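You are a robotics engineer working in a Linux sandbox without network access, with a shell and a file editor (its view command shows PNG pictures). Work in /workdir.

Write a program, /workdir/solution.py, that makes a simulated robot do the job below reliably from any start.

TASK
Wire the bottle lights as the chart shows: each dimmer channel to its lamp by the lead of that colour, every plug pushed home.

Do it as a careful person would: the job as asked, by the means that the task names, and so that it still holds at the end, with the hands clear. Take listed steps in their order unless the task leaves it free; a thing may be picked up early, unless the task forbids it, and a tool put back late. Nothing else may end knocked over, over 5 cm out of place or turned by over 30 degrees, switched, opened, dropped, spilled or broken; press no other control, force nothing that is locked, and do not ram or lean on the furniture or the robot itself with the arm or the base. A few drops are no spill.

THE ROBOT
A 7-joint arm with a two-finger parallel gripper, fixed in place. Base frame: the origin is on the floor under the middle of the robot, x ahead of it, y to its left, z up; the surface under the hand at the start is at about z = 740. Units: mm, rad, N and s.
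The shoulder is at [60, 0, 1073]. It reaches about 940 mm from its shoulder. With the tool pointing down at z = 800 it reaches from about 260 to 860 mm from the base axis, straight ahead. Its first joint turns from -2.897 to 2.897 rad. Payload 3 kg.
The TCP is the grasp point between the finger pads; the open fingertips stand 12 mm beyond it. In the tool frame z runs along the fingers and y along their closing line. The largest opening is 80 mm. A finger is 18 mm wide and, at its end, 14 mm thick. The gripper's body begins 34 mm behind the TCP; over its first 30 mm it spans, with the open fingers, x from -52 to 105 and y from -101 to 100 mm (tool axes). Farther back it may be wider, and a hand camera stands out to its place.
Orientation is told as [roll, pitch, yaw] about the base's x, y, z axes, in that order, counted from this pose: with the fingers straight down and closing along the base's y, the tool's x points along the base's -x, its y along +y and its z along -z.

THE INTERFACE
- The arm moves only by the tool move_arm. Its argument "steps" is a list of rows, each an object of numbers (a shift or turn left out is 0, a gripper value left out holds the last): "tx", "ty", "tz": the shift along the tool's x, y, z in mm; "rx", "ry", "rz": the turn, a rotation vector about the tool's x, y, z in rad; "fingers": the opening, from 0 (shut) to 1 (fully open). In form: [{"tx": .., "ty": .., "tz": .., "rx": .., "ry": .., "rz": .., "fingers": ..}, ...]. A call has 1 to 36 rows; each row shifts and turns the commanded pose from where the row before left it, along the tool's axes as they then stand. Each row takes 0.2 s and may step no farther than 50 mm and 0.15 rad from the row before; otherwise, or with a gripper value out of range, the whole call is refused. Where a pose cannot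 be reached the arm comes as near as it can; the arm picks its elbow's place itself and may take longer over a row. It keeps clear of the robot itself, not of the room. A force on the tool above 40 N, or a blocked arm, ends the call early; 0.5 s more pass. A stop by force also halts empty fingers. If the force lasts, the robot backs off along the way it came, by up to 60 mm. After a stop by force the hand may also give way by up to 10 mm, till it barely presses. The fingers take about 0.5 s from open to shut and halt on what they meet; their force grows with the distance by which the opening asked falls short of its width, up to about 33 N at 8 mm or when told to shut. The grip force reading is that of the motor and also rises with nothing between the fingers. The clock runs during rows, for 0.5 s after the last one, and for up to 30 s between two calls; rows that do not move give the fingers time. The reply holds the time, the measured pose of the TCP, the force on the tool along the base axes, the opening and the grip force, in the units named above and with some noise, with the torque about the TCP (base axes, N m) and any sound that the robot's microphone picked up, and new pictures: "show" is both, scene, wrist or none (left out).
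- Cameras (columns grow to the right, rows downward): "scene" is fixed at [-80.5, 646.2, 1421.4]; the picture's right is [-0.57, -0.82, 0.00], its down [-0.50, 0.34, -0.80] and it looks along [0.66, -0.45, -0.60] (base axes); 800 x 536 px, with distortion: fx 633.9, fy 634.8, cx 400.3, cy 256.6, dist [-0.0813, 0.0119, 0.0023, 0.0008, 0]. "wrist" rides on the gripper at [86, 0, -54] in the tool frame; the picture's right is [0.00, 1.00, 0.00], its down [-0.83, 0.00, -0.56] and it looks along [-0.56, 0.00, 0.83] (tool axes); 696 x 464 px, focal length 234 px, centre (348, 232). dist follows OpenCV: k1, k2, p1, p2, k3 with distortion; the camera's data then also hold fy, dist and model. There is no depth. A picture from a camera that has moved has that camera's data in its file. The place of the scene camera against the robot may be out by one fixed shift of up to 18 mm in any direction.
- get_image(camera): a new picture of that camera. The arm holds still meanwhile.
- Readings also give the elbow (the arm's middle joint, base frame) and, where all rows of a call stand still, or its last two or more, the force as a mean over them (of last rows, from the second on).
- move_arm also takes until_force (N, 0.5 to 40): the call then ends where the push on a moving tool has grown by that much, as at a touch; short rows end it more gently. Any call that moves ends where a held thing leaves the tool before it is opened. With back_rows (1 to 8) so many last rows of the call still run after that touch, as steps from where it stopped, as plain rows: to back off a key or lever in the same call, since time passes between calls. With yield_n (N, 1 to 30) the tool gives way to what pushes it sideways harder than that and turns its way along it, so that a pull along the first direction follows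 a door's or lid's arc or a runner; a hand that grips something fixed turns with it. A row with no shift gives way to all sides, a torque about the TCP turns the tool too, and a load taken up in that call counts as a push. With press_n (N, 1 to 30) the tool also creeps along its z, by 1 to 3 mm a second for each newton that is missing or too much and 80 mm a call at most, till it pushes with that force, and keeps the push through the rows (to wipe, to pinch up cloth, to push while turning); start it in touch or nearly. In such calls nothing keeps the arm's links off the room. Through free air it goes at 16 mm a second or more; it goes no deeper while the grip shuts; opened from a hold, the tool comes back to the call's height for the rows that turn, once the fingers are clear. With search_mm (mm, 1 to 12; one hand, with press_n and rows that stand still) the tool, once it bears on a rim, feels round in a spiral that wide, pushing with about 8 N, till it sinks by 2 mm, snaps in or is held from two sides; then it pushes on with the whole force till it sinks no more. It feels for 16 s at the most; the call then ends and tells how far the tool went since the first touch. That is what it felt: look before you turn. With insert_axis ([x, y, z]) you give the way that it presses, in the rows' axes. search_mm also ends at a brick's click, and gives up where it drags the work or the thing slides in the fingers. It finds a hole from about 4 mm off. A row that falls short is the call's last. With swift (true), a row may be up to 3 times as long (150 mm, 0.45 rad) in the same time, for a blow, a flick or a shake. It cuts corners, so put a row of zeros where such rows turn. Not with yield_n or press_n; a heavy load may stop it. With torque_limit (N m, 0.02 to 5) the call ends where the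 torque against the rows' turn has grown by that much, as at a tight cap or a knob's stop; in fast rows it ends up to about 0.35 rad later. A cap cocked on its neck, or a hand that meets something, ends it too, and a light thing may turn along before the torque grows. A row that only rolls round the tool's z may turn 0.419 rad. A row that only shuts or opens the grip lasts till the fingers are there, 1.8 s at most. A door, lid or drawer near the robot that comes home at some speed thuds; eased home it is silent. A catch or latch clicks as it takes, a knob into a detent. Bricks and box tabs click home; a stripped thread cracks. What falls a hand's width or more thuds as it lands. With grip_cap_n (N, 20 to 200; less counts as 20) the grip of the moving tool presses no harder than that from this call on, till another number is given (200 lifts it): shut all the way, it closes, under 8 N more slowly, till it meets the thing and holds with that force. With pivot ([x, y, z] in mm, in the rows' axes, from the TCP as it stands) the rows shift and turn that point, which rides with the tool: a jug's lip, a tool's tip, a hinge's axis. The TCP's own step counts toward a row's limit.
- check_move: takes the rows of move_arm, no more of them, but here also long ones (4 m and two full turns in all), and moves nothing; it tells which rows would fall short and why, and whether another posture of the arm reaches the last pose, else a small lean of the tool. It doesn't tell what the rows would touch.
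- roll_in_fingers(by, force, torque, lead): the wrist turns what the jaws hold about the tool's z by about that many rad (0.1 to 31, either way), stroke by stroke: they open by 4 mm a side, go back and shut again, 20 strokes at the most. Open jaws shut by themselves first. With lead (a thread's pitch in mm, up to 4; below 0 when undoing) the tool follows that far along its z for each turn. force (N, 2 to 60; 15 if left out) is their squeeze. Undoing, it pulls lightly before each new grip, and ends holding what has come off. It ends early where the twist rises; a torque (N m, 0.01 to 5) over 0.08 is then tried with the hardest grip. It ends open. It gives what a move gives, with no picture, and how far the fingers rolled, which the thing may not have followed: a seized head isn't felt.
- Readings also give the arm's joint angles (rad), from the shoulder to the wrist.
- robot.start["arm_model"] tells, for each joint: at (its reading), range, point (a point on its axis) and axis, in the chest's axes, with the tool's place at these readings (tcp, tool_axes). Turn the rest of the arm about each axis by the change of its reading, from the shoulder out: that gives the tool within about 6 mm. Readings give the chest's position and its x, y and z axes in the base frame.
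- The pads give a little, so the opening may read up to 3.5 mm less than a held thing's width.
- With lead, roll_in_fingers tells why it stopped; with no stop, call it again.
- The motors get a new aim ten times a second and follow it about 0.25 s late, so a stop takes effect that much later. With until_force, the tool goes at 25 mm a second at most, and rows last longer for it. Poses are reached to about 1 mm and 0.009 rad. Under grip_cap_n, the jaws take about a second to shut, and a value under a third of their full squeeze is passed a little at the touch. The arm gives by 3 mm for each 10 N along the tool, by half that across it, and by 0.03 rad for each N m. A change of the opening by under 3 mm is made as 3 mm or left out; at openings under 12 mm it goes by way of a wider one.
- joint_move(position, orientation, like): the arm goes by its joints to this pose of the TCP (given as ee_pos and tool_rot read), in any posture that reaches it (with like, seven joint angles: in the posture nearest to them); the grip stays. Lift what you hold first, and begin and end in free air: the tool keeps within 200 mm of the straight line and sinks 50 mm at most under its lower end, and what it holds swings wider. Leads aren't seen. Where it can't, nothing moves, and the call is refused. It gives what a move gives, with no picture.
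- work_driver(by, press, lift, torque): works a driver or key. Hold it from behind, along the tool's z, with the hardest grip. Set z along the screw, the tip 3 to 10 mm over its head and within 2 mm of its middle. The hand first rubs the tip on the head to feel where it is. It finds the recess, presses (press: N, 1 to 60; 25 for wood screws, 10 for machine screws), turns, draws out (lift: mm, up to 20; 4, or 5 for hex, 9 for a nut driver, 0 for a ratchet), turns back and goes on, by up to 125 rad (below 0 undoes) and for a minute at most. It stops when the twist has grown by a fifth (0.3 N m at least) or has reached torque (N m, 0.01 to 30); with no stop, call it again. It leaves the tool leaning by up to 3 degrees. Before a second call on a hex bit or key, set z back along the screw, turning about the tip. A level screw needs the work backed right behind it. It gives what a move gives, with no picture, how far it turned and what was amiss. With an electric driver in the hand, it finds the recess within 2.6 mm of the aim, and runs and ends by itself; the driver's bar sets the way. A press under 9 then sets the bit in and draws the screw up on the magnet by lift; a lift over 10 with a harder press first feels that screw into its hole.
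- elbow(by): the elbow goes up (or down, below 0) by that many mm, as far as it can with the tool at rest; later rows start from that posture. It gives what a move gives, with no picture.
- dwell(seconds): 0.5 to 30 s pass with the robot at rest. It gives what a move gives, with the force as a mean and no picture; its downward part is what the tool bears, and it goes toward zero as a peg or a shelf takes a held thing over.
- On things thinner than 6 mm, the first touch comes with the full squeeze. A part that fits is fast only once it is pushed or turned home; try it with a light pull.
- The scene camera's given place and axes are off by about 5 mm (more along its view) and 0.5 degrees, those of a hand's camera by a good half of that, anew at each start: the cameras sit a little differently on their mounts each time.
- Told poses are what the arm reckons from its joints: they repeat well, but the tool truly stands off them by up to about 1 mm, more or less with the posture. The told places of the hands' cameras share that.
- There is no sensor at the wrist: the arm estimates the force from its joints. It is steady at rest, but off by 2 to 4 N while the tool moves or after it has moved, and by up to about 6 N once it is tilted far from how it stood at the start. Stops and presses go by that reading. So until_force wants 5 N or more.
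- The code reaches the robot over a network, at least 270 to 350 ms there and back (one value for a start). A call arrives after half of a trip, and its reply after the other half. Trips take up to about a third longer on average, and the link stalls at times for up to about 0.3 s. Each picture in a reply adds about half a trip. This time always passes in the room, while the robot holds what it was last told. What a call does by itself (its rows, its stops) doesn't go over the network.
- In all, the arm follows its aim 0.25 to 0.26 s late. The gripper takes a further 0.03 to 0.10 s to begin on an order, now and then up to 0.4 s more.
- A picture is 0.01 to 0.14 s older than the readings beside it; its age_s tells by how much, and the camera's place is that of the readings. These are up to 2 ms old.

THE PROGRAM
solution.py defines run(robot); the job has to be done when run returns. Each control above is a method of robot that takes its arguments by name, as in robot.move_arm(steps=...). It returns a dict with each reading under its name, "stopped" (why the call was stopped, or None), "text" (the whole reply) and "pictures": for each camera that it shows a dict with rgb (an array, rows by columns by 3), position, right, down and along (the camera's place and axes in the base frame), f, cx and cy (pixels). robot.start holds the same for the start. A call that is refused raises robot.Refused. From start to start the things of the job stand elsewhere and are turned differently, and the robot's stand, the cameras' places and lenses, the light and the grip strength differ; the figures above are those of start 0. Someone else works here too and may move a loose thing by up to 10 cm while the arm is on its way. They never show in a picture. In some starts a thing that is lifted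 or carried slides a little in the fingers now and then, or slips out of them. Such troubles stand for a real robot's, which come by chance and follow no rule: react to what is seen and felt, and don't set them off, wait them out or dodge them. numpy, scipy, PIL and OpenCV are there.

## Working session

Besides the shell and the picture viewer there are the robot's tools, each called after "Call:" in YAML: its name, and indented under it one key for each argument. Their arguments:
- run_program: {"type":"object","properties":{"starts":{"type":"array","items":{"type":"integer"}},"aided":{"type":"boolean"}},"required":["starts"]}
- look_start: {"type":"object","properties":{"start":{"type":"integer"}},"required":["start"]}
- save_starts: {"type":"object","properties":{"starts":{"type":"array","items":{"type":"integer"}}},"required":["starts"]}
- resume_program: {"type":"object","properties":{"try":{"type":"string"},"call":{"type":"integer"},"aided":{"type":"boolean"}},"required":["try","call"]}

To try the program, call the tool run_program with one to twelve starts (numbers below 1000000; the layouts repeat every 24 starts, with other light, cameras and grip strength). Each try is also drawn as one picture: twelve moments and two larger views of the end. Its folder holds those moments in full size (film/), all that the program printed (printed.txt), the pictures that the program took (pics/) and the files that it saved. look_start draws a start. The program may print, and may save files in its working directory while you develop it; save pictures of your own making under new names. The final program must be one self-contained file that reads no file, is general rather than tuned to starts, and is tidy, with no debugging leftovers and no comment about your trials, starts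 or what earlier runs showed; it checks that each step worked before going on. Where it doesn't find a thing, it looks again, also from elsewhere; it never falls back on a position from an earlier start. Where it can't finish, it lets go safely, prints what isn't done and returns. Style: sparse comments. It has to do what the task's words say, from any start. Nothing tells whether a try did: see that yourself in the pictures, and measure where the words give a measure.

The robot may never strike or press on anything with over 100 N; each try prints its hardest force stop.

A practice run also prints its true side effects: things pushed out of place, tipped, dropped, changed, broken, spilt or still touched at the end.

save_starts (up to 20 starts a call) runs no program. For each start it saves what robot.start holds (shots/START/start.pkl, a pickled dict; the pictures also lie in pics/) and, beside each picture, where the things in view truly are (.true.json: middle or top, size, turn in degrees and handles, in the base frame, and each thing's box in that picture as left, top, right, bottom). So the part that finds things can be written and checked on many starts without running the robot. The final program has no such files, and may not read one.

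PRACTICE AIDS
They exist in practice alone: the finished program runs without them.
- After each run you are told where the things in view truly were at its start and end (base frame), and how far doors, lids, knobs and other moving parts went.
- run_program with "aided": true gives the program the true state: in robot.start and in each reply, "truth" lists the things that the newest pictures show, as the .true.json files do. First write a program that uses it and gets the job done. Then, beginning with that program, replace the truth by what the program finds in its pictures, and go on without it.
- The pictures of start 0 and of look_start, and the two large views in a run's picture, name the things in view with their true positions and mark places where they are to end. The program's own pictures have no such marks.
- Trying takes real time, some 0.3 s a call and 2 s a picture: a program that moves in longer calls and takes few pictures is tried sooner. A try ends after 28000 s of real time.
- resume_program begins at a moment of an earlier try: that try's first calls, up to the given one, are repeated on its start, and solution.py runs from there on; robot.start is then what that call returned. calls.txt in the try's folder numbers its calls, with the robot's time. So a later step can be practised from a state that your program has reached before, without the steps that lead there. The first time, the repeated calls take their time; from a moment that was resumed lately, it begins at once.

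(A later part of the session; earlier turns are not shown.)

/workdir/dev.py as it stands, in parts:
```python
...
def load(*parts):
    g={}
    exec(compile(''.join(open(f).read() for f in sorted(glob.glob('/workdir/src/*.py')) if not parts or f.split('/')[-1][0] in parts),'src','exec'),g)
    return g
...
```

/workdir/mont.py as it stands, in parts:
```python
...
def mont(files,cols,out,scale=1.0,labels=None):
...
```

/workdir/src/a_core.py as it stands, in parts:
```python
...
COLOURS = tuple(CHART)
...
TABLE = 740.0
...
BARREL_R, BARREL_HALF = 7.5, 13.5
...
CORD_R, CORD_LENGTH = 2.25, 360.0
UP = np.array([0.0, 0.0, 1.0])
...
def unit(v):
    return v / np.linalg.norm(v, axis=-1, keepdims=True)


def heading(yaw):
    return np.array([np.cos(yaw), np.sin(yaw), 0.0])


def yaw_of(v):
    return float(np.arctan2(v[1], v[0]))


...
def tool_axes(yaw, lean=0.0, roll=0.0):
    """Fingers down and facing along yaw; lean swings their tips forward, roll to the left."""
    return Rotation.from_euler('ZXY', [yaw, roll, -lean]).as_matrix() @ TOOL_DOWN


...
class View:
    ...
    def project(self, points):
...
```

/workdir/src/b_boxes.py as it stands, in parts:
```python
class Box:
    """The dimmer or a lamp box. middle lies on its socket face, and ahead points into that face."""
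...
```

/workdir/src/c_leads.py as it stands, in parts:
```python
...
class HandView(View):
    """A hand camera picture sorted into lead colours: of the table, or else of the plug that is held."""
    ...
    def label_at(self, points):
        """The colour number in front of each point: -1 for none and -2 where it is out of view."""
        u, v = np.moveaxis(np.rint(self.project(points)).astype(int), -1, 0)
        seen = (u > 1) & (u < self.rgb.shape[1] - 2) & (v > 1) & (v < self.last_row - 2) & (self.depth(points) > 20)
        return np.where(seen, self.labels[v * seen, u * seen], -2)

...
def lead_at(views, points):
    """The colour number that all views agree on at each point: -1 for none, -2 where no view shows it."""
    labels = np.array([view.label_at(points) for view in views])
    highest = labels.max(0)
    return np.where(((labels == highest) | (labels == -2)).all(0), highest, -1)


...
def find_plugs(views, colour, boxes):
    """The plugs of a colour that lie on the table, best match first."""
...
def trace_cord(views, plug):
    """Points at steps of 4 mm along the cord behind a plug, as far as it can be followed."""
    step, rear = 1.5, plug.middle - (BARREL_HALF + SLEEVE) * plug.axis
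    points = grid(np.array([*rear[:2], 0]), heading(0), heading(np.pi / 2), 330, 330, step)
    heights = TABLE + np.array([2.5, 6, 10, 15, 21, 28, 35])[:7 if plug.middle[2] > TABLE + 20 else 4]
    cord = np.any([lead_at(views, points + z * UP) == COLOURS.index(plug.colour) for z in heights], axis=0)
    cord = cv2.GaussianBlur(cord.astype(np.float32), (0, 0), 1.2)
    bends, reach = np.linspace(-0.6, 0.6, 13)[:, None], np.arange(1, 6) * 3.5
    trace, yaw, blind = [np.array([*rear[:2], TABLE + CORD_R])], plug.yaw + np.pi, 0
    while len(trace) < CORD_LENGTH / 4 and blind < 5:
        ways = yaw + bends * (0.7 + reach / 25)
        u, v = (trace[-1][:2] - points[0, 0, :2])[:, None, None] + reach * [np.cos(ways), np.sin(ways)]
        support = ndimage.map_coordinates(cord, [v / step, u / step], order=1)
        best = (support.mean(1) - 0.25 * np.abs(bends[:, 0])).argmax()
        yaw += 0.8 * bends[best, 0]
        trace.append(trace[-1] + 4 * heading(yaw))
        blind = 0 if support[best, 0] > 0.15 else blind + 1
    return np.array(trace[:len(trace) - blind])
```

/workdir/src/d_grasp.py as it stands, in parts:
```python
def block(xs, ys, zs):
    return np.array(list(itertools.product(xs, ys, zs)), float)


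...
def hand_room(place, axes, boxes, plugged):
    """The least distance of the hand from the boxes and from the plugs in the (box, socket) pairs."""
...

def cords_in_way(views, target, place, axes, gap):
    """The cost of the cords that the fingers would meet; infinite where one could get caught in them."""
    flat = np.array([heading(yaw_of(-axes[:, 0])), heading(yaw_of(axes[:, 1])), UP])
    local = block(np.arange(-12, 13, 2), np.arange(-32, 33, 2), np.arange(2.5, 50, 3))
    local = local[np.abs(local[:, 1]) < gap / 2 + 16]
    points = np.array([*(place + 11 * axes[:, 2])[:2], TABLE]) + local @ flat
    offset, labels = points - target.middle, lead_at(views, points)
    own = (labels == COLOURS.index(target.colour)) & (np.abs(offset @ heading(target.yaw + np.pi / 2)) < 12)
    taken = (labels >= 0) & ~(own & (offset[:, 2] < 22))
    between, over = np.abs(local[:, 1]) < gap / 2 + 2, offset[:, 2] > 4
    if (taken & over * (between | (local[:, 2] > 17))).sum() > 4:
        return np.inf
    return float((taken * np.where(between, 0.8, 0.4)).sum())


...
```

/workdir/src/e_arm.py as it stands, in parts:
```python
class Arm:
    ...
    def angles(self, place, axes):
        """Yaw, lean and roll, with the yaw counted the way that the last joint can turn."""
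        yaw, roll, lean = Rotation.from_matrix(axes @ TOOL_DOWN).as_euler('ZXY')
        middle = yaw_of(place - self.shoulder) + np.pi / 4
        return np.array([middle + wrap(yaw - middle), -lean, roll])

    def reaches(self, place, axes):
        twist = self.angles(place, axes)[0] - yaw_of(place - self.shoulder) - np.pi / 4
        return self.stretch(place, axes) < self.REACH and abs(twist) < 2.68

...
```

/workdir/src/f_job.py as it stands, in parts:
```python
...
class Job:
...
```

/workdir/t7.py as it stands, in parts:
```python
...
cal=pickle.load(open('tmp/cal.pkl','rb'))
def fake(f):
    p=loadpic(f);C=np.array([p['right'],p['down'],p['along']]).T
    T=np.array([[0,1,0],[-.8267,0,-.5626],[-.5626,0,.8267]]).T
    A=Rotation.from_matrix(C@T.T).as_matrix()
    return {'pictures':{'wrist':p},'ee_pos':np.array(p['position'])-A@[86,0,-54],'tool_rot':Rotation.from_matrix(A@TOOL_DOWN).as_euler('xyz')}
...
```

```bash
cd /workdir; cat src/f_job.py
```

```text
class Setback(Exception):
    """A step did not work; the job goes on from a new look at the table."""


class Job:
    def __init__(self, robot):
        self.robot, self.arm = robot, Arm(robot)
        self.mount, self.gains, self.boxes, self.row = np.zeros(6), None, None, None
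        self.plugged = {colour: [] for colour in COLOURS}
        self.setbacks = dict.fromkeys(COLOURS, 0)
        self.bad_spots = []
        self.held = None

    def box_of(self, name):
        return next(box for box in self.boxes if name in box.names)

    def socket(self, name):
        return self.box_of(name).socket(name)

    def in_sockets(self):
        return [(self.box_of(name), name) for names in self.plugged.values() for name in names]

    def spot(self, ahead, left, z):
        return self.row.middle + ahead * self.row.ahead + left * self.row.left + (z - SOCKET_Z) * UP

    def in_row(self, point):
        """How far a point is ahead of the socket faces and to the left of the dimmer's middle."""
        return (point - self.row.middle) @ self.row.ahead, (point - self.row.middle) @ self.row.left

    def ends(self, colour):
        """A lead's sockets: the right-hand one, then the left-hand one."""
        return sorted(CHART[colour], key=lambda name: self.in_row(self.socket(name))[1])

    def move(self, how, *pose, **options):
        if not how(*pose, **options):
            raise Setback('the arm was stopped or fell short')

    def look(self, place, axes, **options):
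        self.move(self.arm.travel, place, axes, look=True, **options)
        return HandView(self.arm.reply, self.mount, self.gains, self.row)

    def find_boxes(self):
        arm = self.arm
        discs = [disc for picture in self.robot.start['pictures'].values() for disc in find_discs(View(picture))]
        self.boxes = fit_row(discs)
        self.row = self.boxes[1]
        arm.travel(self.spot(-150, 0, 1010), tool_axes(self.row.yaw, -0.1), look=True, gap=0)
        overview = View(arm.reply['pictures']['wrist'])
        self.boxes = fit_row(find_discs(overview)) or self.boxes
        self.row = self.boxes[1]
        self.gains = white_balance(overview, self.row)
        views = []
        for ahead, left, z, yaw, lean, roll in ((-100, 0, 850, 0, 0.1, 0), (-100, 90, 850, -0.6, 0.1, 0),
                                                (-110, 200, 840, 0, 0.4, 0), (-100, -90, 850, 0.6, 0.1, 0),
                                                (-110, -200, 840, 0, 0.3, -0.3), (-70, 0, 810, 0, 0.3, 0)):
            arm.travel(self.spot(ahead, left, z), tool_axes(self.row.yaw + yaw, lean, roll), look=True, gap=80)
            views.append(View(arm.reply['pictures']['wrist']))
        self.mount = calibrate(views, self.boxes)
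        self.row = Box(1, self.boxes[1].middle, self.boxes[1].yaw)
        log('row', self.row.middle, self.row.yaw, self.mount[:3], self.mount[3:] * 1000)  # dbg
        save('cal', (self.mount, self.gains, [(b.middle, b.yaw) for b in self.boxes]))  # dbg

    def survey(self):
        stations = [(-130, -270), (-80, -90), (-130, 90), (-80, 270)][::1 if self.in_row(self.arm.place)[1] < 0 else -1]
        return [self.look(self.spot(ahead, left, 935), tool_axes(self.row.yaw, -0.15), gap=30) for ahead, left in stations]

    def loose_plugs(self, views, colour):
        count = 2 - len(self.plugged[colour])
        return find_plugs(views, colour, self.boxes)[:count] if count else []

    def plan(self, views, plug, name):
        """A grasp of the plug, leaning as far as the arm has to in order to reach the named socket."""
        box = self.box_of(name)
        place = box.socket(name) - 12 * box.ahead + GRIP_OVER * UP
        lean = min(self.arm.angles(place, self.arm.eased(place, tool_axes(box.yaw, LEAN)))[1], 0.33)
        grasp = plan_grasp(self.arm, views, plug, self.boxes, self.in_sockets(), lean)
        if grasp:
            grasp.cost += 40 * sum(np.linalg.norm(plug.middle - spot) < 12 for spot in self.bad_spots)
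        return grasp if grasp and grasp.cost < 75 else None

    def next_colour(self, loose):
        """A lead that is half done, or else the one whose cord will bury the fewest loose plugs."""
        def cost(colour):
            low, high = (self.in_row(self.socket(name))[1] for name in self.ends(colour))
            depths = [min(np.clip(min(left - low, high - left) + 45, 0, 60)
                          for _, left in (self.in_row(plug.middle) for plug in plugs))
                      for other, plugs in loose.items() if other != colour and plugs]
            return sum(depths) - 400 * len(self.plugged[colour]) + 300 * (self.setbacks[colour] // 4)

        return min((colour for colour in COLOURS if len(self.plugged[colour]) < 2), key=cost)

    def near_enough(self, held, free, name, other):
        """Whether a lead can go to its first socket with its free plug left where it lies."""
        side = np.sign((self.socket(other) - self.socket(name)) @ self.row.left)
        offset = side * (free.middle - self.socket(name)) @ self.row.left
        return (30 < offset < 230 and side * (free.middle - held.middle) @ self.row.left > 20
                and self.in_row(free.middle)[0] < -95 and free.axis @ self.row.ahead > 0.6)

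    def advance(self, views, colour, plugs):
        """Gets one more plug of a lead home, or else pulls one to where it can be taken."""
        right, left = self.ends(colour)
        moves = []
        for plug, (name, other) in itertools.product(plugs, ((right, left), (left, right))):
            grasp = name not in self.plugged[colour] and self.plan(views, plug, name)
            free = next((p for p in plugs if p is not plug), None)
            if grasp and (self.plugged[colour] or free and self.near_enough(plug, free, name, other)
                          and self.plan(views, free, other)):
                moves.append((grasp.cost, plug, name, False))
            elif grasp and name == right:
                moves.append((grasp.cost + 15, plug, name, True))
        if not moves:
            return self.tug(views, colour, plugs)
        cost, plug, name, afresh = min(moves, key=lambda move: move[0])
        log('move', colour, name, cost, afresh)  # dbg
        self.pick(plug, name)
        if afresh:
            self.lay_out(self.free_spot(views, colour, -175, self.in_row(self.socket(name))[1] + 255, 55))
        self.plug_in(name)

    def free_spot(self, views, colour, ahead, left, leeway):
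        """The spot near this one that is freest of other leads."""
        step, middle = 2.5, self.spot(ahead, left, TABLE)
        points = grid(middle, self.row.left, self.row.ahead, leeway + 70, 100, step)
        labels = np.array([lead_at(views, points + z * UP) for z in (2.5, 7, 12, 18, 25)])
        taken = ((labels >= 0) & (labels != COLOURS.index(colour))).any(0)
        cost = 150 * cv2.GaussianBlur(taken.astype(np.float32), (0, 0), 18 / step)
        cost += 3 * ((points - middle) @ self.row.ahead / 32) ** 4 + 3 * ((points - middle) @ self.row.left / leeway) ** 4
        return points[np.unravel_index(cost.argmin(), cost.shape)]

    def close_views(self, point, yaw):
        yaw = self.row.yaw + np.clip(wrap(yaw - self.row.yaw), -0.9, 0.9)
        return [self.look(np.array([*point[:2], 850]) + ahead * heading(yaw) + left * heading(yaw + np.pi / 2),
                          tool_axes(yaw, 0.05), gap=30) for ahead, left in ((0, 45), (40, -45))]

    def descend(self, grasp):
        arm = self.arm
        self.move(arm.go, grasp.place + 45 * UP, grasp.axes, step=10, gap=grasp.gap)
        if not arm.go(grasp.place, until_force=9):
            if arm.place[2] > grasp.place[2] + 3.5:
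                raise Setback('the fingers met something')
            arm.go(arm.place + 0.5 * UP)
        arm.grip(0)
        log('gripped', arm.gap, arm.measured()[0] - grasp.place, arm.force)  # dbg

    def pick(self, seen, name):
        arm, colour = self.arm, seen.colour
        views = self.close_views(seen.middle, seen.yaw)
        plug = min(find_plugs(views, colour, self.boxes), default=None,
                   key=lambda plug: np.linalg.norm(plug.middle - seen.middle))
        if plug is None or np.linalg.norm(plug.middle - seen.middle) > 30:
            raise Setback('the plug is no longer there')
        grasp = self.plan(views, plug, name)
        if grasp:
            views.append(self.look(grasp.place + 60 * UP, grasp.axes, gap=grasp.gap))
            again = fit_plug(views[-1:], plug, (2, 2, 0.3, 0.1, 0.03))
            if again.match < 0.5 or np.linalg.norm(again.middle - plug.middle) > 4:
                raise Setback('the plug has moved')
            plug = fit_plug(views, plug, (5, 5, 3, 0.3, 0.3))
            grasp = self.plan(views, plug, name)
        if not grasp:
            self.bad_spots += [plug.middle] * 2
            raise Setback('no room for the hand')
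        log('grasp', colour, self.in_row(plug.middle), plug.middle[2], 'pitch', np.degrees(plug.axis[2]), 'match', plug.match, again.match, 'cost', grasp.cost, 'gap', grasp.gap, arm.angles(grasp.place, grasp.axes) - [plug.yaw, 0, 0])  # dbg
        self.bad_spots.append(plug.middle)
        self.descend(grasp)
        if not 12 < arm.gap < 15.8:
            raise Setback('the fingers did not close on the plug alone')
        place, axes = arm.measured()
        if not arm.carry([(arm.place + 60 * UP, None)]):
            arm.go(place, step=10)
            raise Setback('the lead is caught')
        self.bad_spots.pop()
        self.held = Plug(colour, (plug.middle - place) @ axes * [1, 0, 1], unit(plug.axis @ axes * [1, 0, 1]))

    def tug(self, views, colour, plugs):
        """Pinches the cord behind a plug that cannot be taken, and lays that plug down in the open."""
        arm, options = self.arm, []
        for plug in plugs:
            trace = trace_cord(views, plug)
            options += [(4 * k, trace[k], trace[k - 2] - trace[k + 2]) for k in range(5, min(len(trace) - 2, 45), 2)]
        pinches = [(length, plan_pinch(arm, views, Plug(colour, point, unit(way)), self.boxes, self.in_sockets()))
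                   for length, point, way in options]
        pinches = [(pinch.cost + abs(length - 45) / 6 + 30 * sum(np.linalg.norm(pinch.place - spot) < 20 for spot in self.bad_spots),
                    length, pinch) for length, pinch in pinches if pinch]
        if not pinches:
            raise Setback('no part of the lead can be taken')
        cost, length, pinch = min(pinches, key=lambda option: option[0])
        self.bad_spots.append(pinch.place)
        piece, reach = pinch.plug, length + BARREL_HALF + SLEEVE
        log('tug', colour, cost, length, self.in_row(piece.middle), np.degrees(wrap(piece.yaw - self.row.yaw)), arm.angles(pinch.place, pinch.axes) - [piece.yaw, 0, 0])  # dbg
        view = self.look(pinch.place + 70 * UP, pinch.axes, gap=pinch.gap)
        if COLOURS.index(colour) not in view.label_at(piece.middle + np.arange(-3, 4)[:, None] * pinch.axes[:, 1]):
            raise Setback('the cord has moved')
        self.descend(pinch)
        if not 0.8 < arm.gap < 6:
            raise Setback('the fingers did not close on the cord alone')
        ahead, left = self.in_row(piece.middle)
        goal = self.free_spot(views, colour, -180, np.clip(left, -300, 350), 70)
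        angle = np.arccos(np.clip((255 + self.in_row(goal)[0]) / reach, 0, 1))
        yaw = self.row.yaw + angle * (1 if wrap(piece.yaw - self.row.yaw) > -0.6 else -1)
        end, axes = goal - reach * heading(yaw) + 17 * UP, turn((yaw - piece.yaw) * UP) @ pinch.axes
        back = arm.place - min(0.7 * reach, max(ahead + 250, 0)) * piece.axis
        high = (0.6 * reach + 15) * UP
        log('tug to', self.in_row(goal), np.degrees(yaw - self.row.yaw))  # dbg
        if not arm.carry([(arm.place + 10 * UP, None), (back + 30 * UP, None), (back + high, None),
                          (end + high + 0.3 * reach * heading(yaw), axes), (end, axes)]):
            arm.go(np.array([*arm.place[:2], TABLE + 25]), until_force=7)
        self.let_go()

    def carry(self, poses):
        if not self.arm.carry(poses):
            raise Setback('the lead is caught or has slipped out')

    def check_hold(self):
        """Measures, in the last picture, how the plug sits in the fingers."""
        if self.arm.gap < 10:
            raise Setback('the plug has slipped out')
        place, axes = self.arm.measured()
        guess = Plug(self.held.colour, place + axes @ self.held.middle, axes @ self.held.axis)
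        view = HandView(self.arm.reply, self.mount, self.gains, self.row, guess)
        starts = [(0, 0, up, 0, pitch) for up in (-4, 0, 4) for pitch in (-0.3, 0, 0.3)]
        plug = fit_plug([view], guess, (1.5, 0.7, 3, 0.03, 0.3), starts)
        log('hold', self.held.colour, plug.match, (plug.middle - place) @ axes, 'shift', (plug.middle - guess.middle) @ axes, 'pitch', np.degrees(np.arcsin(plug.axis[2])), np.degrees(np.arcsin(guess.axis[2])), 'gap', self.arm.gap)  # dbg
        if plug.match > 0.6:
            self.held = Plug(plug.colour, (plug.middle - place) @ axes, unit(plug.axis @ axes * [1, 0, 1]))

    def lay_out(self, landing):
        """Lifts the lead clear by the held plug, lets the free plug down at landing and lays the cord to the right."""
        arm, top = self.arm, TABLE + CORD_LENGTH + 62
        ahead, left = self.in_row(arm.place)
        self.carry([(self.spot(min(ahead, -110), left, 900), None), (self.spot(-130, left, top), None)])
        ahead, left = self.in_row(landing)
        yaw = self.row.yaw + max(-np.pi / 2, wrap(yaw_of(self.spot(ahead, left - 100, 0) - arm.shoulder) - self.row.yaw) - 1.75)
        over, axes = landing + 100 * heading(yaw), tool_axes(yaw, LEAN)
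        log('lay', ahead, left, np.degrees(yaw - self.row.yaw))  # dbg
        self.move(arm.go, over + (top - TABLE) * UP, axes, step=18, rest=6)
        shot(self)  # dbg
        ahead = self.in_row(over)[0]
        self.move(arm.follow, [(over + (top - TABLE - 40) * UP, axes), (self.spot(ahead, left - 165, 1070), axes),
                               (self.spot(ahead, left - 245, 975), axes), (self.spot(ahead, left - 310, 865), axes)], step=12)
        shot(self)  # dbg

    def socket_pose(self, name):
        """The tool's pose with the held plug's pin just at the socket's mouth."""
        box = self.box_of(name)
        lean = np.clip(np.arctan2(self.held.axis[2], -self.held.axis[0]), 0.12, 0.5)
        tip = self.held.middle + (BARREL_HALF + PIN) * self.held.axis
        options = sorted((abs(more) + 0.4 * abs(roll), more, roll) for more in np.arange(0, 0.3, 0.02)
                         for roll in np.arange(-0.2, 0.21, 0.02))
        for _, more, roll in options:
            axes = tool_axes(box.yaw, lean + more, roll)
            place = box.socket(name) + 0.5 * UP - axes @ tip
            if self.arm.reaches(place + (PIN + 6) * box.ahead, axes):
                return place, axes
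        raise Setback('the socket is out of reach')

    def sight_socket(self, name):
        """Measures the socket's place from two poses, on the side where the cord does not hide it."""
        arm, box, axes = self.arm, self.box_of(name), self.socket_pose(name)[1]
        side = 1 if name == self.ends(self.held.colour)[0] else -1
        far, near = (box.socket(name) - axes @ [x, -24 * side, z] for x, z in ((-55, 80), (-20, 62)))
        if arm.place[2] < arm.SAFE_Z:
            self.carry([(np.array([*arm.place[:2], arm.SAFE_Z]), None)])
        self.carry([(far, axes)])
        views = [self.look(place, axes, step=15) for place in (far, near)]
        before = box.socket(name)  # dbg
        if not refit_box(views, box, name):
            raise Setback('the socket is not where it was')
        log('box', name, self.in_row(box.socket(name) - before + self.row.middle), np.degrees(box.yaw - self.row.yaw))  # dbg

    def push_in(self, name):
        """Pushes until the plug snaps home. Returns False where the pin met the face beside the hole."""
        arm, box = self.arm, self.box_of(name)
        mouth, base = self.socket_pose(name)[0], arm.force
        trace = []  # dbg
        for _ in range(22):
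            arm.go(arm.place + 1.5 * box.ahead, loaded=True)
            depth, push = (arm.measured()[0] - mouth) @ box.ahead, (base - arm.force) @ box.ahead
            trace.append('%.1f:%.0f' % (depth, push))  # dbg
            if 'snap' in arm.heard:
                arm.go(arm.place + 1.0 * box.ahead, loaded=True)
                log('snap', name, *trace, 'end %.1f:%.0f' % ((arm.measured()[0] - mouth) @ box.ahead, (base - arm.force) @ box.ahead), 'off', (arm.measured()[0] - mouth) @ box.left, (arm.measured()[0] - mouth)[2], 'F', (arm.force - base) @ box.left, (arm.force - base)[2])  # dbg
                return True
            if push > (30 if depth > 2.5 else 10) or depth > PIN + 5:
                break
        log('nosnap', name, *trace)  # dbg
        return False

    def plug_in(self, name):
        arm, box = self.arm, self.box_of(name)
        for left, up in ((0, 0), (0, 0), (0, -2), (0, 2), (2, 0), (-2, 0)):
            self.sight_socket(name)
            place, axes = self.socket_pose(name)
            self.move(arm.go, place - 12 * box.ahead + 25 * UP, axes, step=12)
            self.move(arm.go, place - 10 * box.ahead, axes, until_force=10, look=True)
            self.check_hold()
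            place, axes = self.socket_pose(name)
            place = place - 3 * box.ahead + left * box.left + up * UP
            self.move(arm.go, place, axes, step=4)
            self.move(arm.go, arm.place + 0.7 * (place - arm.measured()[0]))
            log('aim', name, arm.angles(place, axes) - [box.yaw, 0, 0], arm.stretch(place, axes), arm.measured()[0] - place)  # dbg
            if self.push_in(name):
                arm.go(arm.measured()[0])
                arm.grip(22)
                self.plugged[self.held.colour].append(name)
                self.held = None
                self.move(arm.go, arm.place + 30 * UP, step=8)
                return
            arm.go(place - 8 * box.ahead, step=4)
        raise Setback('the plug does not go in')

    def let_go(self):
        """Lays down what the fingers hold, opens them and rises."""
        arm = self.arm
        if self.held and arm.gap > 10:
            ahead, left = self.in_row(arm.place)
            place = self.spot(min(ahead, -140), left, TABLE + 60)
            arm.carry([(np.array([*place[:2], max(arm.place[2], place[2])]), tool_axes(self.row.yaw, LEAN))])
            arm.go(np.array([*arm.place[:2], TABLE + 60]), step=15)
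            arm.go(arm.place - 43 * UP, until_force=7)
        self.held = None
        arm.grip(max(arm.gap + 6, 24))
        arm.carry([(np.array([*arm.place[:2], max(arm.place[2], arm.SAFE_Z)]), None)])

    def work(self):
        self.find_boxes()
        for _ in range(22):
            if all(len(names) == 2 for names in self.plugged.values()):
                break
            colour = None
            try:
                views = self.survey()
                loose = {colour: self.loose_plugs(views, colour) for colour in COLOURS}
                log('survey', {c: [(*np.round(self.in_row(p.middle)).astype(int).tolist(), round(p.middle[2]), round(np.degrees(wrap(p.yaw - self.row.yaw))), round(p.match, 2)) for p in ps] for c, ps in loose.items() if len(self.plugged[c]) < 2})  # dbg
                colour = self.next_colour(loose)
                self.advance(views, colour, loose[colour])
            except Setback as setback:
                log('SETBACK', colour, setback)  # dbg
                shot(self)  # dbg
                if colour:
                    self.setbacks[colour] += 1
                self.let_go()
        self.survey()
        print({colour: len(names) for colour, names in self.plugged.items()}, list(self.setbacks.values()))


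def run(robot):
    job = Job(robot)
    JOB.append(job)  # dbg
    job.work()
```

View /workdir/start0/pics/000_scene.png

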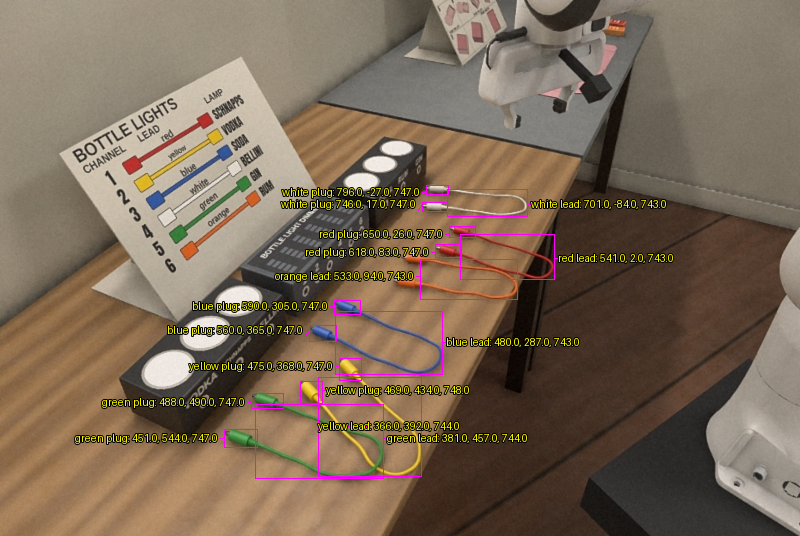

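```bash
cd /workdir; cat t11.py; cat t7.py | head -50; cat dev.py mont.py; ls runs; cat runs/010_start0/log.txt | head -100
```

```text
from t7 import *
globals().update(load())
d='runs/010_start0'
m,gains,bs=pickle.load(open(d+'/cal.pkl','rb'));boxes=[Box(i,*b) for i,b in enumerate(bs)]
class R: start=pickle.load(open('shots/0/start.pkl','rb'))
J=Job(R);J.mount,J.gains,J.boxes,J.row=m,gains,boxes,boxes[1]
ims=[]
for ks,c in (((420,421,423,419),'white'),((424,425,426),'white'),((208,209,210,211),'blue'),((11,12,14,15),'yellow'),((293,294,295,296),'green')):
    V=[HandView(fake(d+'/pics/%03d_wrist.png'%k),m,gains,boxes[1]) for k in ks]
    t=time.time();P=find_plugs(V,c,boxes);im=V[1].rgb[...,::-1].copy()
    for p in P:
        g=plan_grasp(J.arm,V,p,boxes,[]);t1=time.time();tr=trace_cord(V,p);t2=time.time()
        pin=[plan_pinch(J.arm,V,Plug(c,tr[k],unit(tr[k-2]-tr[k+2])),boxes,[]) for k in range(5,min(len(tr)-2,45),2)]
        print(c,np.round(J.in_row(p.middle)),round(p.match,2),g and round(g.cost,1),len(tr)*4,[x and round(x.cost) for x in pin],round(t1-t,1),round(t2-t1,1),round(time.time()-t2,1))
        for u in V[1].project(tr): cv2.circle(im,tuple(u.round().astype(int).tolist()),1,(255,0,255),-1)
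    ims.append(im[:300])
mont(ims,2,'tmp/m.png')
from dev import *
from mont import mont
import time,sys
globals().update(load('a','b','c'))
np.set_printoptions(suppress=True,linewidth=200,precision=1)
cal=pickle.load(open('tmp/cal.pkl','rb'))
def fake(f):
    p=loadpic(f);C=np.array([p['right'],p['down'],p['along']]).T
    T=np.array([[0,1,0],[-.8267,0,-.5626],[-.5626,0,.8267]]).T
    A=Rotation.from_matrix(C@T.T).as_matrix()
    return {'pictures':{'wrist':p},'ee_pos':np.array(p['position'])-A@[86,0,-54],'tool_rot':Rotation.from_matrix(A@TOOL_DOWN).as_euler('xyz')}
PAL=np.array([[0,0,255],[0,255,255],[255,80,0],[255,255,255],[0,200,0],[0,128,255],[0,0,0]],np.uint8)
if __name__=='__main__':
  ims=[]
  for d in sorted(glob.glob('runs/009_*')):
    m,bs=cal[d];boxes=[Box(i,*b) for i,b in enumerate(bs)];b=boxes[1]
    F=sorted(glob.glob(d+'/pics/*wrist.png'))
    gains=white_balance(View(loadpic(F[1]),m),b)
    t=time.time()
    V=[HandView(fake(f),m,gains) for f in [F[1]]+F[8:12]]
    T=json.load(open(d+'/truth.json'));T=T['things'] if isinstance(T,dict) else T
    s=''
    for c in COLOURS:
      for VV in (V[:1],V[1:]):
        P=find_plugs(VV,c,boxes)
        s+='\n  %s %d'%(c,len(P)) if len(VV)==1 else '   |  %d'%len(P)
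        for p in P:
            tt=[t_ for t_ in T if t_['name']==c+' plug' and np.linalg.norm(p.middle-t_['centre'])<15]
            s+=' m%.2f'%p.match
            if tt: 
                e=p.middle-tt[0]['centre'];s+=' %s %+.0f'%(np.array([e@p.axis,e@heading(p.yaw+1.57),e[2]]),(np.degrees(p.yaw)-tt[0]['yaw'])%180-90)
            if abs(wrap(p.yaw-b.yaw))>1: s+=' FLIP'
    print(d,round(time.time()-t,1),s if len(ims)<4 else [l for l in s.split('\n') if l.count('m0.')<4 or 'FLIP' in l or 'm0.6' in l])
    ims.append(PAL[V[0].labels][:300]);ims.append(PAL[V[3].labels][:300])
  mont(ims[:12],2,'tmp/m.png')
import glob,json,pickle
def load(*parts):
    g={}
    exec(compile(''.join(open(f).read() for f in sorted(glob.glob('/workdir/src/*.py')) if not parts or f.split('/')[-1][0] in parts),'src','exec'),g)
    return g
def loadpic(f):
    import cv2
    d=json.load(open(f.replace('.png','.json')))
    d['rgb']=cv2.imread(f)[...,::-1].copy();return d
import cv2,sys,numpy as np
def mont(files,cols,out,scale=1.0,labels=None):
    ims=[cv2.imread(f) if isinstance(f,str) else f for f in files]
    ims=[cv2.resize(i,None,fx=scale,fy=scale,interpolation=cv2.INTER_AREA if scale<1 else cv2.INTER_CUBIC) for i in ims]
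    h=max(i.shape[0] for i in ims);w=max(i.shape[1] for i in ims)
    rows=(len(ims)+cols-1)//cols
    M=np.zeros((rows*h,cols*w,3),np.uint8)
    for k,i in enumerate(ims):
        if labels: i=i.copy();cv2.putText(i,str(labels[k]),(5,20),0,0.6,(255,0,255),2)
        M[k//cols*h:k//cols*h+i.shape[0],k%cols*w:k%cols*w+i.shape[1]]=i
    cv2.imwrite(out,M)
002_start1
004_start0
005_start0
006_start0
007_start0
009_start0
009_start11
009_start14
009_start15
009_start17
009_start19
009_start20
009_start21
009_start22
009_start3
009_start4
009_start6
010_start0
18 row [674.62 276.76 776.00] 0.52 [2.97 0.34 5.25] [1.24 -1.99 -4.44]
28 survey red:[[-145 -139 747 -1 0.93] [-145 -205 747 -1 0.92]] yellow:[[-126 180 747 -25 0.90] [-99 239 748 -25 0.85]] blue:[[-58 68 747 -3 0.84] [-54 134 747 -3 0.80]] white:[[-66 -260 748 19 0.77] [-45 -322 749 16 0.72]] green:[[-54 279 747 6 0.77] [-60 344 748 7 0.77]] orange:[[-117 -29 747 14 0.90] [-102 -93 747 14 0.89]]
28 move yellow 2 40.00 None
37 grasp yellow [-126.41 179.77] 747.86 pitch 1.87 match 0.98 1.00 cost 0.00 gap 28 [-0.00 0.25 0.00]
42 gripped 13.70 [0.48 0.01 0.24] [1.20 -1.20 -0.20]
44 hold yellow 0.96 [-0.45 0.91 9.39] shift [0.15 0.93 -1.04] pitch 4.62 1.87 gap 13.70
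49 rings 11 0.41
49 box 2 [-0.04 0.17] -0.02
53 hold yellow 0.97 [-0.79 0.59 9.39] shift [0.00 0.68 0.06] pitch 1.06 -0.07 gap 13.70
55 aim 2 [0.00 0.15 0.00] 533.11 [0.22 -0.06 0.53]
64 arm [634.15 316.16 784.73] [633.20 314.50 785.60] [-5.90 -7.90 4.10] 13.70 [heard: snap]
66 snap 2 -1.6:0 -0.8:-1 0.6:-0 1.7:2 3.2:4 4.4:7 4.8:9 6.3:9 7.7:9 end 8.7:9 off -0.68 0.63 F -3.20 3.10
79 survey red:[[-145 -139 747 -1 0.93] [-145 -205 747 -1 0.92]] yellow:[[-66 248 748 29 0.77]] blue:[[-58 68 747 -4 0.80] [-54 134 747 -3 0.78]] white:[[-66 -260 748 19 0.73] [-45 -322 748 16 0.70]] green:[[-81 335 748 42 0.83] [-48 284 747 44 0.82]] orange:[[-117 -29 747 14 0.89] [-102 -93 747 14 0.86]]
79 move yellow VODKA -96.00 None
89 grasp yellow [-66.84 247.53] 748.00 pitch 1.69 match 0.96 0.97 cost 35.60 gap 21 [0.00 0.25 0.00]
94 gripped 13.70 [0.76 1.18 2.20] [0.10 -0.40 3.50]
96 hold yellow 0.95 [0.79 0.40 10.60] shift [-0.20 0.45 -0.57] pitch 1.32 1.58 gap 13.70
101 rings 6 0.19
101 box VODKA [-0.17 0.05] -0.01
104 hold yellow 0.98 [0.61 0.52 10.92] shift [-0.04 0.58 -0.27] pitch -0.19 -0.05 gap 13.70
107 aim VODKA [0.00 0.23 -0.00] 575.05 [-0.60 -0.09 -0.17]
117 arm [494.30 558.28 785.64] [493.60 557.40 786.90] [-5.70 -8.00 3.10] 13.70 [heard: snap]
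118 snap VODKA -2.5:-1 -1.4:-1 -0.3:-0 2.1:0 2.6:2 3.5:4 4.7:6 5.2:8 6.8:9 8.0:9 end 9.5:9 off -0.61 0.23 F -4.11 1.70
132 survey red:[[-144 -139 747 -1 0.94] [-145 -205 747 -1 0.93]] blue:[[-53 134 747 -3 0.80] [-58 68 747 -3 0.75]] white:[[-66 -260 748 19 0.78] [-45 -322 748 17 0.72]] green:[[-30 292 748 47 0.88] [-83 334 747 47 0.83]] orange:[[-117 -29 747 14 0.88] [-102 -93 747 14 0.86]]
132 move red 1 27.35 [-187.50 272.67]
139 grasp red [-144.71 -138.71] 747.77 pitch -0.38 match 0.98 0.99 cost 0.00 gap 28 [0.00 0.25 -0.00]
145 gripped 13.70 [0.77 0.36 1.50] [1.50 -1.10 1.80]
147 hold red 0.93 [-0.28 0.67 9.77] shift [0.15 0.84 -0.17] pitch 0.05 -0.38 gap 13.70
173 rings 10 0.29
173 box 1 [-0.34 0.07] 0.05
177 hold red 0.98 [-0.32 0.49 9.83] shift [-0.20 0.45 -0.04] pitch 1.83 -0.07 gap 13.70
179 aim 1 [0.00 0.22 0.00] 521.75 [0.43 -0.69 -0.33]
190 arm [615.84 346.59 784.56] [615.40 345.90 786.10] [-5.00 -5.50 4.30] 13.70 [heard: snap]
191 snap 1 -2.2:-1 -1.1:-0 1.1:0 1.6:1 2.9:3 3.7:3 4.8:6 5.5:8 7.8:8 8.5:7 end 9.6:8 off -1.14 0.57 F -1.76 2.40
198 arm [437.11 428.39 935.00] [439.40 429.30 936.80] [-0.40 -0.70 1.60] 29.60 []
204 survey red:[[-174 269 748 88 0.88]] blue:[[-57 68 747 -3 0.75] [-54 134 747 -3 0.75]] white:[[-45 -323 748 15 0.74] [-66 -260 748 19 0.73]] green:[[-30 292 748 48 0.88] [-82 333 748 48 0.84]] orange:[[-117 -29 746 14 0.88] [-102 -93 747 14 0.85]]
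204 move red SCHNAPPS -137.60 None
215 grasp red [-174.85 269.74] 747.45 pitch -0.48 match 0.97 0.99 cost 2.80 gap 28 [0.00 0.25 0.00]
219 arm [389.82 420.45 755.50] [389.90 420.40 757.70] [-0.20 -0.50 4.90] 29.40 [stopped in row 1: the force on the tool changed by as much as was asked; the commanded pose now lies on the row's line, as far along as the tool got]
222 gripped 13.20 [0.18 -0.05 2.70] [1.60 0.20 1.80]
224 hold red 0.94 [-1.08 0.05 10.87] shift [-0.34 0.52 0.49] pitch -1.26 -0.48 gap 13.20
231 rings 4 0.16
231 box SCHNAPPS [-0.14 -0.01] -0.03
235 hold red 0.96 [-1.23 0.53 11.39] shift [-0.03 0.60 -0.47] pitch 2.68 -0.11 gap 13.20
237 aim SCHNAPPS [-0.00 0.22 0.00] 548.21 [0.14 -0.50 -0.03]
249 arm [533.21 494.74 787.66] [529.90 492.80 787.10] [-6.90 -9.30 4.10] 13.20 [heard: snap]
250 snap SCHNAPPS -2.4:-1 -1.0:-0 0.6:-1 2.2:2 2.9:4 3.4:6 4.7:8 5.3:9 5.8:12 8.2:11 9.2:11 end 9.7:12 off -0.60 0.27 F -3.92 2.00
263 survey blue:[[-54 134 747 -3 0.78] [-58 68 747 -3 0.77]] white:[[-66 -260 748 18 0.73] [-45 -323 748 17 0.70]] green:[[-87 330 748 44 0.83] [-30 292 748 47 0.80]] orange:[[-117 -29 747 14 0.88] [-102 -93 747 14 0.88]]
263 move orange RUM 25.00 [-165.00 -120.01]
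271 grasp orange [-117.65 -29.11] 747.24 pitch 1.93 match 0.97 0.99 cost 0.00 gap 28 [0.00 0.25 0.00]
276 gripped 13.70 [0.02 0.40 -0.50] [1.60 -1.70 0.50]
278 hold orange 0.98 [-1.21 0.36 7.64] shift [0.01 0.50 0.66] pitch 1.12 1.93 gap 13.70
301 rings 6 0.25
301 box RUM [-0.26 -0.00] 0.05
305 hold orange 0.98 [-1.25 0.59 8.31] shift [-0.13 0.60 -0.64] pitch 0.75 -0.08 gap 13.70
307 aim RUM [0.00 0.22 0.00] 602.98 [0.48 0.82 0.05]
317 arm [792.64 44.56 786.00] [790.00 42.20 784.30] [-7.20 -6.70 2.70] 13.70 [heard: snap]
318 snap RUM -1.9:1 -0.3:-0 0.8:2 1.8:4 2.7:6 3.5:7 4.9:10 5.7:11 6.8:11 8.4:11 end 9.6:12 off -0.88 0.75 F -1.00 1.30
331 survey blue:[[-54 134 747 -3 0.78] [-57 68 747 -3 0.75]] white:[[-45 -322 748 16 0.69] [-66 -260 747 19 0.65]] green:[[-86 331 748 44 0.80] [-30 292 748 47 0.77]] orange:[[-151 -140 747 105 0.92]]
331 move orange 6 -140.00 None
342 grasp orange [-151.18 -139.68] 747.21 pitch -0.19 match 0.95 0.98 cost 0.00 gap 28 [0.00 0.25 0.00]
347 gripped 13.70 [-0.24 -0.41 -1.00] [-1.20 -0.10 1.10]
349 hold orange 0.99 [-1.31 -0.12 7.62] shift [0.06 0.11 0.23] pitch -0.17 -0.19 gap 13.70
357 rings 8 0.15
357 box 6 [0.38 -0.12] -0.03
360 hold orange 0.97 [-1.64 0.63 7.26] shift [-0.12 0.66 0.43] pitch 1.81 0.06 gap 13.70
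363 aim 6 [-0.00 0.22 -0.00] 540.36 [0.08 0.63 -0.72]
373 arm [707.54 192.14 783.23] [705.60 189.90 782.80] [-4.80 -7.20 2.30] 13.70 [heard: snap]
374 snap 6 -2.5:-0 -1.0:1 0.8:-0 1.8:-2 2.8:2 3.6:5 4.1:6 5.3:7 6.9:9 9.0:9 end 9.2:10 off -0.79 0.18 F -2.40 2.00
387 survey blue:[[-53 134 747 -3 0.81] [-57 68 747 -3 0.77]] white:[[-66 -260 748 16 0.72] [-45 -322 748 16 0.70]] green:[[-87 330 748 43 0.84] [-30 292 748 48 0.79]]
387 move blue SODA 15.00 [-165.00 -46.01]
396 grasp blue [-57.50 67.98] 746.52 pitch -0.77 match 0.92 0.92 cost 0.00 gap 28 [0.00 0.25 0.00]
400 arm [588.16 305.61 755.50] [588.80 305.70 778.40] [1.20 -1.00 5.70] 29.60 [stopped in row 1: the force on the tool changed by as much as was asked; the commanded pose now lies on the row's line, as far along as the tool got]
400 SETBACK blue the fingers met something
406 arm [437.11 428.39 935.00] [435.80 430.00 932.80] [0.50 -1.90 0.80] 29.60 []
413 survey blue:[[-54 134 747 -3 0.85] [-58 68 747 -3 0.74]] white:[[-66 -261 747 16 0.72] [-45 -322 749 16 0.72]] green:[[-87 330 748 44 0.84] [-31 292 748 48 0.78]]
413 move green GIN 38.24 [-180.00 -221.51]
423 grasp green [-86.64 330.82] 746.77 pitch -0.66 match 0.96 0.98 cost 0.80 gap 28 [0.00 0.25 0.00]
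429 gripped 13.70 [0.62 0.29 2.30] [3.20 0.90 6.50]
431 hold green 0.99 [-0.08 0.34 10.72] shift [-0.25 0.37 0.68] pitch -2.46 -0.89 gap 13.70
458 rings 4 0.14
458 box GIN [0.22 -0.10] -0.01
462 hold green 0.98 [0.38 0.50 10.87] shift [-0.59 0.23 -0.28] pitch 5.53 0.06 gap 13.70
464 aim GIN [-0.00 0.20 -0.00] 643.55 [-0.02 -0.66 -0.33]
474 arm [828.54 -19.09 787.96] [828.50 -21.20 787.40] [-7.20 -2.20 4.40] 13.70 [heard: snap]
476 snap GIN -2.3:-0 -0.9:-1 0.2:-0 1.1:1 3.3:2 3.8:2 4.6:6 5.2:7 6.8:7 8.6:7 end 8.8:8 off -0.89 0.67 F 2.56 2.40
489 survey blue:[[-54 134 747 -3 0.87] [-58 68 747 -3 0.79]] white:[[-45 -323 748 15 0.72] [-66 -261 747 16 0.72]] green:[[-180 -230 747 116 0.80]]
489 move green 5 -130.00 None
500 grasp green [-180.21 -230.53] 747.38 pitch -3.09 match 0.95 0.98 cost 0.00 gap 28 [0.00 0.25 0.00]
506 gripped 13.70 [1.90 -1.72 -1.40] [0.90 -0.50 1.10]
508 hold green 0.98 [-3.60 -0.23 7.79] shift [0.23 0.12 0.05] pitch -1.93 -3.09 gap 13.70
516 rings 6 0.34
516 box 5 [-0.50 -0.18] -0.17
519 hold green 0.97 [-3.46 0.72 7.72] shift [-0.49 0.54 0.03] pitch 4.41 0.25 gap 13.70
522 aim 5 [0.00 0.21 0.00] 532.43 [0.27 0.35 1.07]
532 arm [685.68 222.55 784.06] [685.30 219.90 783.70] [-7.40 -8.20 2.60] 13.70 [heard: snap]
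533 snap 5 -2.6:-0 -0.9:0 0.8:4 1.6:5 2.1:7 3.2:8 3.9:10 4.5:12 6.7:12 8.6:11 end 8.8:13 off -0.57 0.87 F -2.49 1.70
547 survey blue:[[-54 134 747 -4 0.90] [-58 68 747 -3 0.76]] white:[[-45 -322 748 16 0.71] [-67 -260 747 18 0.68]]
547 move blue SODA 40.00 [-165.00 -46.12]
555 grasp blue [-53.77 133.92] 747.12 pitch 0.09 match 0.97 0.99 cost 0.00 gap 28 [-0.00 0.25 0.00]
```

```bash
cd /workdir; cat > t12.py <<'E'
from t7 import *
globals().update(load())
d='runs/010_start0'
m,gains,bs=pickle.load(open(d+'/cal.pkl','rb'));boxes=[Box(i,*b) for i,b in enumerate(bs)]
class R: start=pickle.load(open('shots/0/start.pkl','rb'))
J=Job(R);J.mount,J.gains,J.boxes,J.row=m,gains,boxes,boxes[1]
ks,c=(293,294,295,296),'green'
V=[HandView(fake(d+'/pics/%03d_wrist.png'%k),m,gains,boxes[1]) for k in ks]
P=find_plugs(V,c,boxes)
p=P[0];print(p.middle,np.degrees(p.yaw),J.arm.angles(p.middle,tool_axes(p.yaw,.25)),np.degrees(yaw_of(p.middle-J.arm.shoulder)))
axes=tool_axes(p.yaw,.25);place=p.middle-3*p.axis+7*UP
print(J.arm.reaches(place,axes),hand_room(place,axes,boxes,[]))
gap=28
flat = np.array([heading(yaw_of(-axes[:, 0])), heading(yaw_of(axes[:, 1])), UP])
local = block(np.arange(-12, 13, 2), np.arange(-32, 33, 2), np.arange(2.5, 50, 3))
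local = local[np.abs(local[:, 1]) < gap / 2 + 16]
points = np.array([*(place + 11 * axes[:, 2])[:2], TABLE]) + local @ flat
lab=lead_at(V,points);n=np.array([v.label_at(points)!=-2 for v in V]).sum(0)
print(np.bincount(n));print(np.c_[local,lab,n][(lab>=0)&(local[:,2]>17)][:40])
ims=[]
for v in V:
    im=v.rgb[...,::-1].copy()
    u=v.project(p.middle);cv2.circle(im,tuple(u.round().astype(int).tolist()),10,(255,0,255),1)
    ims.append(im[:330])
mont(ims,2,'tmp/m.png')
E
python t12.py
```

```text
[634.2 -12.5 747.1] 146.19191313414044 [2.6 0.2 0. ] -1.2546265105748537
True 65.46439059731577
[   0    0 2491 3541]
[[-12.   -4.   17.5   4.    3. ]
 [-12.   -2.   26.5   4.    2. ]
 [-10.   -4.   17.5   4.    3. ]
 [-10.   -4.   29.5   4.    2. ]
 [-10.   -2.   17.5   4.    3. ]
 [-10.   -2.   26.5   4.    2. ]
 [-10.   -2.   29.5   4.    2. ]
 [ -8.   -6.   17.5   4.    3. ]
 [ -8.   -4.   17.5   4.    3. ]
 [ -8.   -4.   29.5   4.    2. ]
 [ -8.   -2.   17.5   4.    3. ]
 [ -8.   -2.   29.5   4.    2. ]
 [ -8.    0.   17.5   4.    3. ]
 [ -6.   -6.   17.5   4.    3. ]
 [ -6.   -4.   17.5   4.    3. ]
 [ -6.   -4.   20.5   4.    3. ]
 [ -6.   -2.   17.5   4.    3. ]
 [ -6.   -2.   29.5   4.    2. ]
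 [ -6.    0.   17.5   4.    3. ]
 [ -4.   -6.   17.5   4.    3. ]
 [ -4.   -4.   17.5   4.    3. ]
 [ -4.   -4.   20.5   4.    3. ]
 [ -4.   -4.   32.5   4.    2. ]
 [ -4.   -2.   17.5   4.    3. ]
 [ -4.   -2.   20.5   4.    3. ]
 [ -4.   -2.   29.5   4.    2. ]
 [ -4.    0.   17.5   4.    3. ]
 [ -2.   -4.   17.5   4.    3. ]
 [ -2.   -4.   20.5   4.    3. ]
 [ -2.   -2.   17.5   4.    3. ]
 [ -2.   -2.   20.5   4.    3. ]
 [ -2.   -2.   32.5   4.    2. ]
 [ -2.    0.   17.5   4.    3. ]
 [ -2.    0.   20.5   4.    3. ]
 [ -2.    0.   29.5   4.    2. ]
 [ -2.    2.   17.5   4.    3. ]
 [  0.   -4.   17.5   4.    3. ]
 [  0.   -4.   20.5   4.    3. ]
 [  0.   -4.   23.5   4.    3. ]
 [  0.   -2.   17.5   4.    3. ]]
```

View /workdir/tmp/m.png

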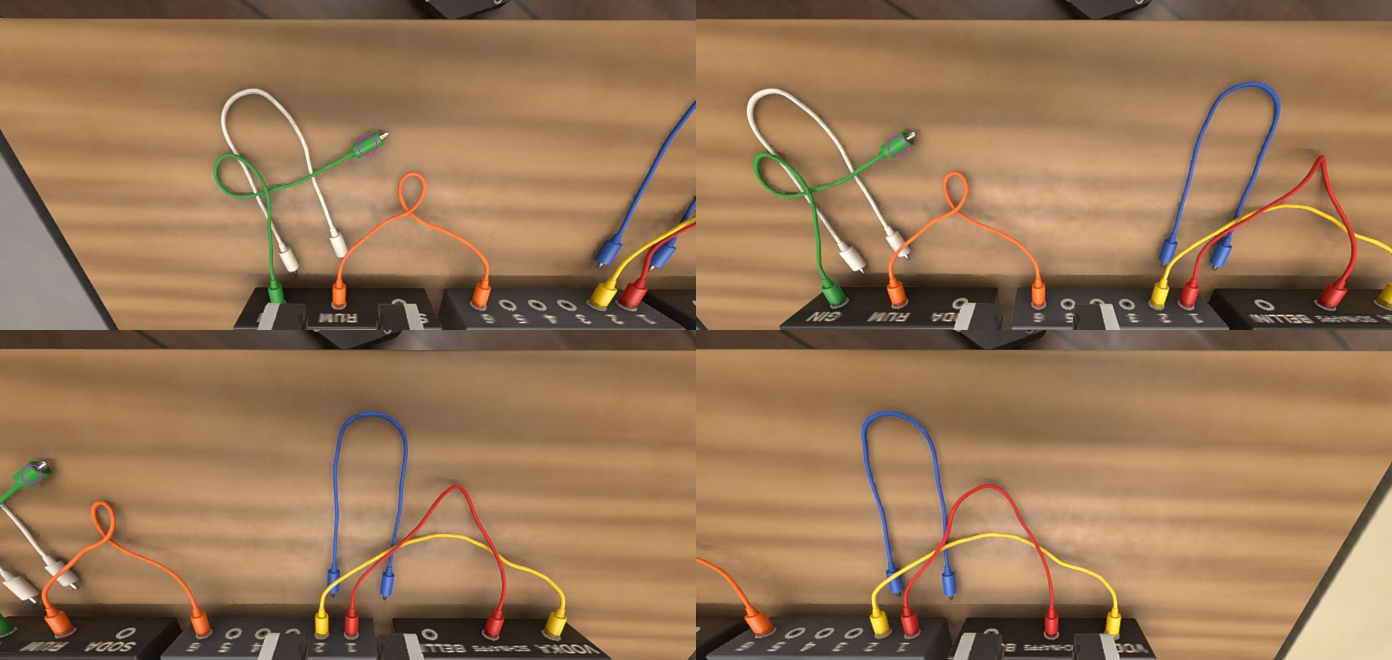

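```bash
cd /workdir; python - <<'E'
import re
p='src/d_grasp.py';s=open(p).read()
s=s.replace('''def cords_in_way(views''','''def in_line_with(view, plug, points):
    """Whether the view shows each point on the plug, or not at all."""
    spine = plug.middle + np.arange(-24, 14, 4)[:, None] * plug.axis - view.place
    off = (spine ** 2).sum(1) - (unit(points - view.place) @ spine.T) ** 2
    return (off.min(1) < (BARREL_R + 2) ** 2) | (view.label_at(points) == -2)


def cords_in_way(views''')
s=s.replace('''    own = (labels == COLOURS.index(target.colour)) & (np.abs(offset @ heading(target.yaw + np.pi / 2)) < 12)
    taken = (labels >= 0) & ~(own & (offset[:, 2] < 22))
''','''    own = (np.abs(offset @ heading(target.yaw + np.pi / 2)) < 12) & (offset[:, 2] < 22)
    own |= np.all([in_line_with(view, target, points) for view in views], axis=0)
    taken = (labels >= 0) & ~(own & (labels == COLOURS.index(target.colour)))
''')
open(p,'w').write(s)
p='src/c_leads.py';s=open(p).read()
s=s.replace('''    cord = np.any([lead_at(views, points + z * UP) == COLOURS.index(plug.colour) for z in heights], axis=0)
    cord = cv2.GaussianBlur(cord.astype(np.float32), (0, 0), 1.2)
''','''    cord = np.any([lead_at(views, points + z * UP) == COLOURS.index(plug.colour) for z in heights], axis=0)
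    cord = cv2.GaussianBlur(cord.astype(np.float32), (0, 0), 1.2)
''')
s=s.replace("while len(trace) < CORD_LENGTH / 4 and blind < 5:","while len(trace) < CORD_LENGTH / 4 and blind < 12:")
s=s.replace("bends, reach = np.linspace(-0.6, 0.6, 13)[:, None], np.arange(1, 6) * 3.5","bends, reach = np.linspace(-0.6, 0.6, 13)[:, None], np.arange(1, 6) * 3.5")
open(p,'w').write(s)
E
python t11.py
```

```text
white [ -66. -260.] 0.75 None 360 [None, 2, 2, 2, 2, 2, 2, 2, 2, 2, 2, 2, 2, None, None, None, 4, 2, 2, 2] 0.5 0.2 0.1
white [ -45. -323.] 0.73 None 360 [2, 2, 2, 2, 2, 2, 2, 2, 2, 2, 2, 2, 2, 2, 2, 2, 2, 2, 2, 2] 0.9 0.2 0.2
white [ -46. -323.] 0.97 None 72 [2, 2, 2, 2, 2, 2] 0.2 0.1 0.0
white [ -66. -259.] 0.87 None 64 [2, 2, 2, 2, 2] 0.4 0.1 0.0
blue [-54. 134.] 0.8 0.0 360 [None, None, None, None, None, None, None, None, None, 2, 2, 2, 2, 2, 2, 2, 2, 2, 2, 2] 0.2 0.2 0.1
blue [-57.  68.] 0.79 None 360 [2, 2, 2, 2, 2, 2, 2, 2, 2, 2, 2, 2, 2, 2, 2, None, 2, 2, 2, 2] 0.6 0.2 0.2
yellow [-126.  180.] 0.92 0.0 360 [2, 2, 2, 2, 2, 2, 2, 2, 2, 2, 2, 2, None, None, None, None, 4, 3, 17, None] 0.2 0.2 0.2
yellow [-99. 239.] 0.88 0.0 360 [None, 12, 3, 18, 45, 56, 58, 48, 53, None, None, None, None, None, None, 29, None, None, 2, 2] 0.5 0.2 0.1
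green [-180. -230.] 0.86 0.0 272 [28, 119, 152, None, None, None, None, None, None, None, None, None, 92, 22, None, 2, 2, 2, 6, 9] 0.1 0.2 0.2
```

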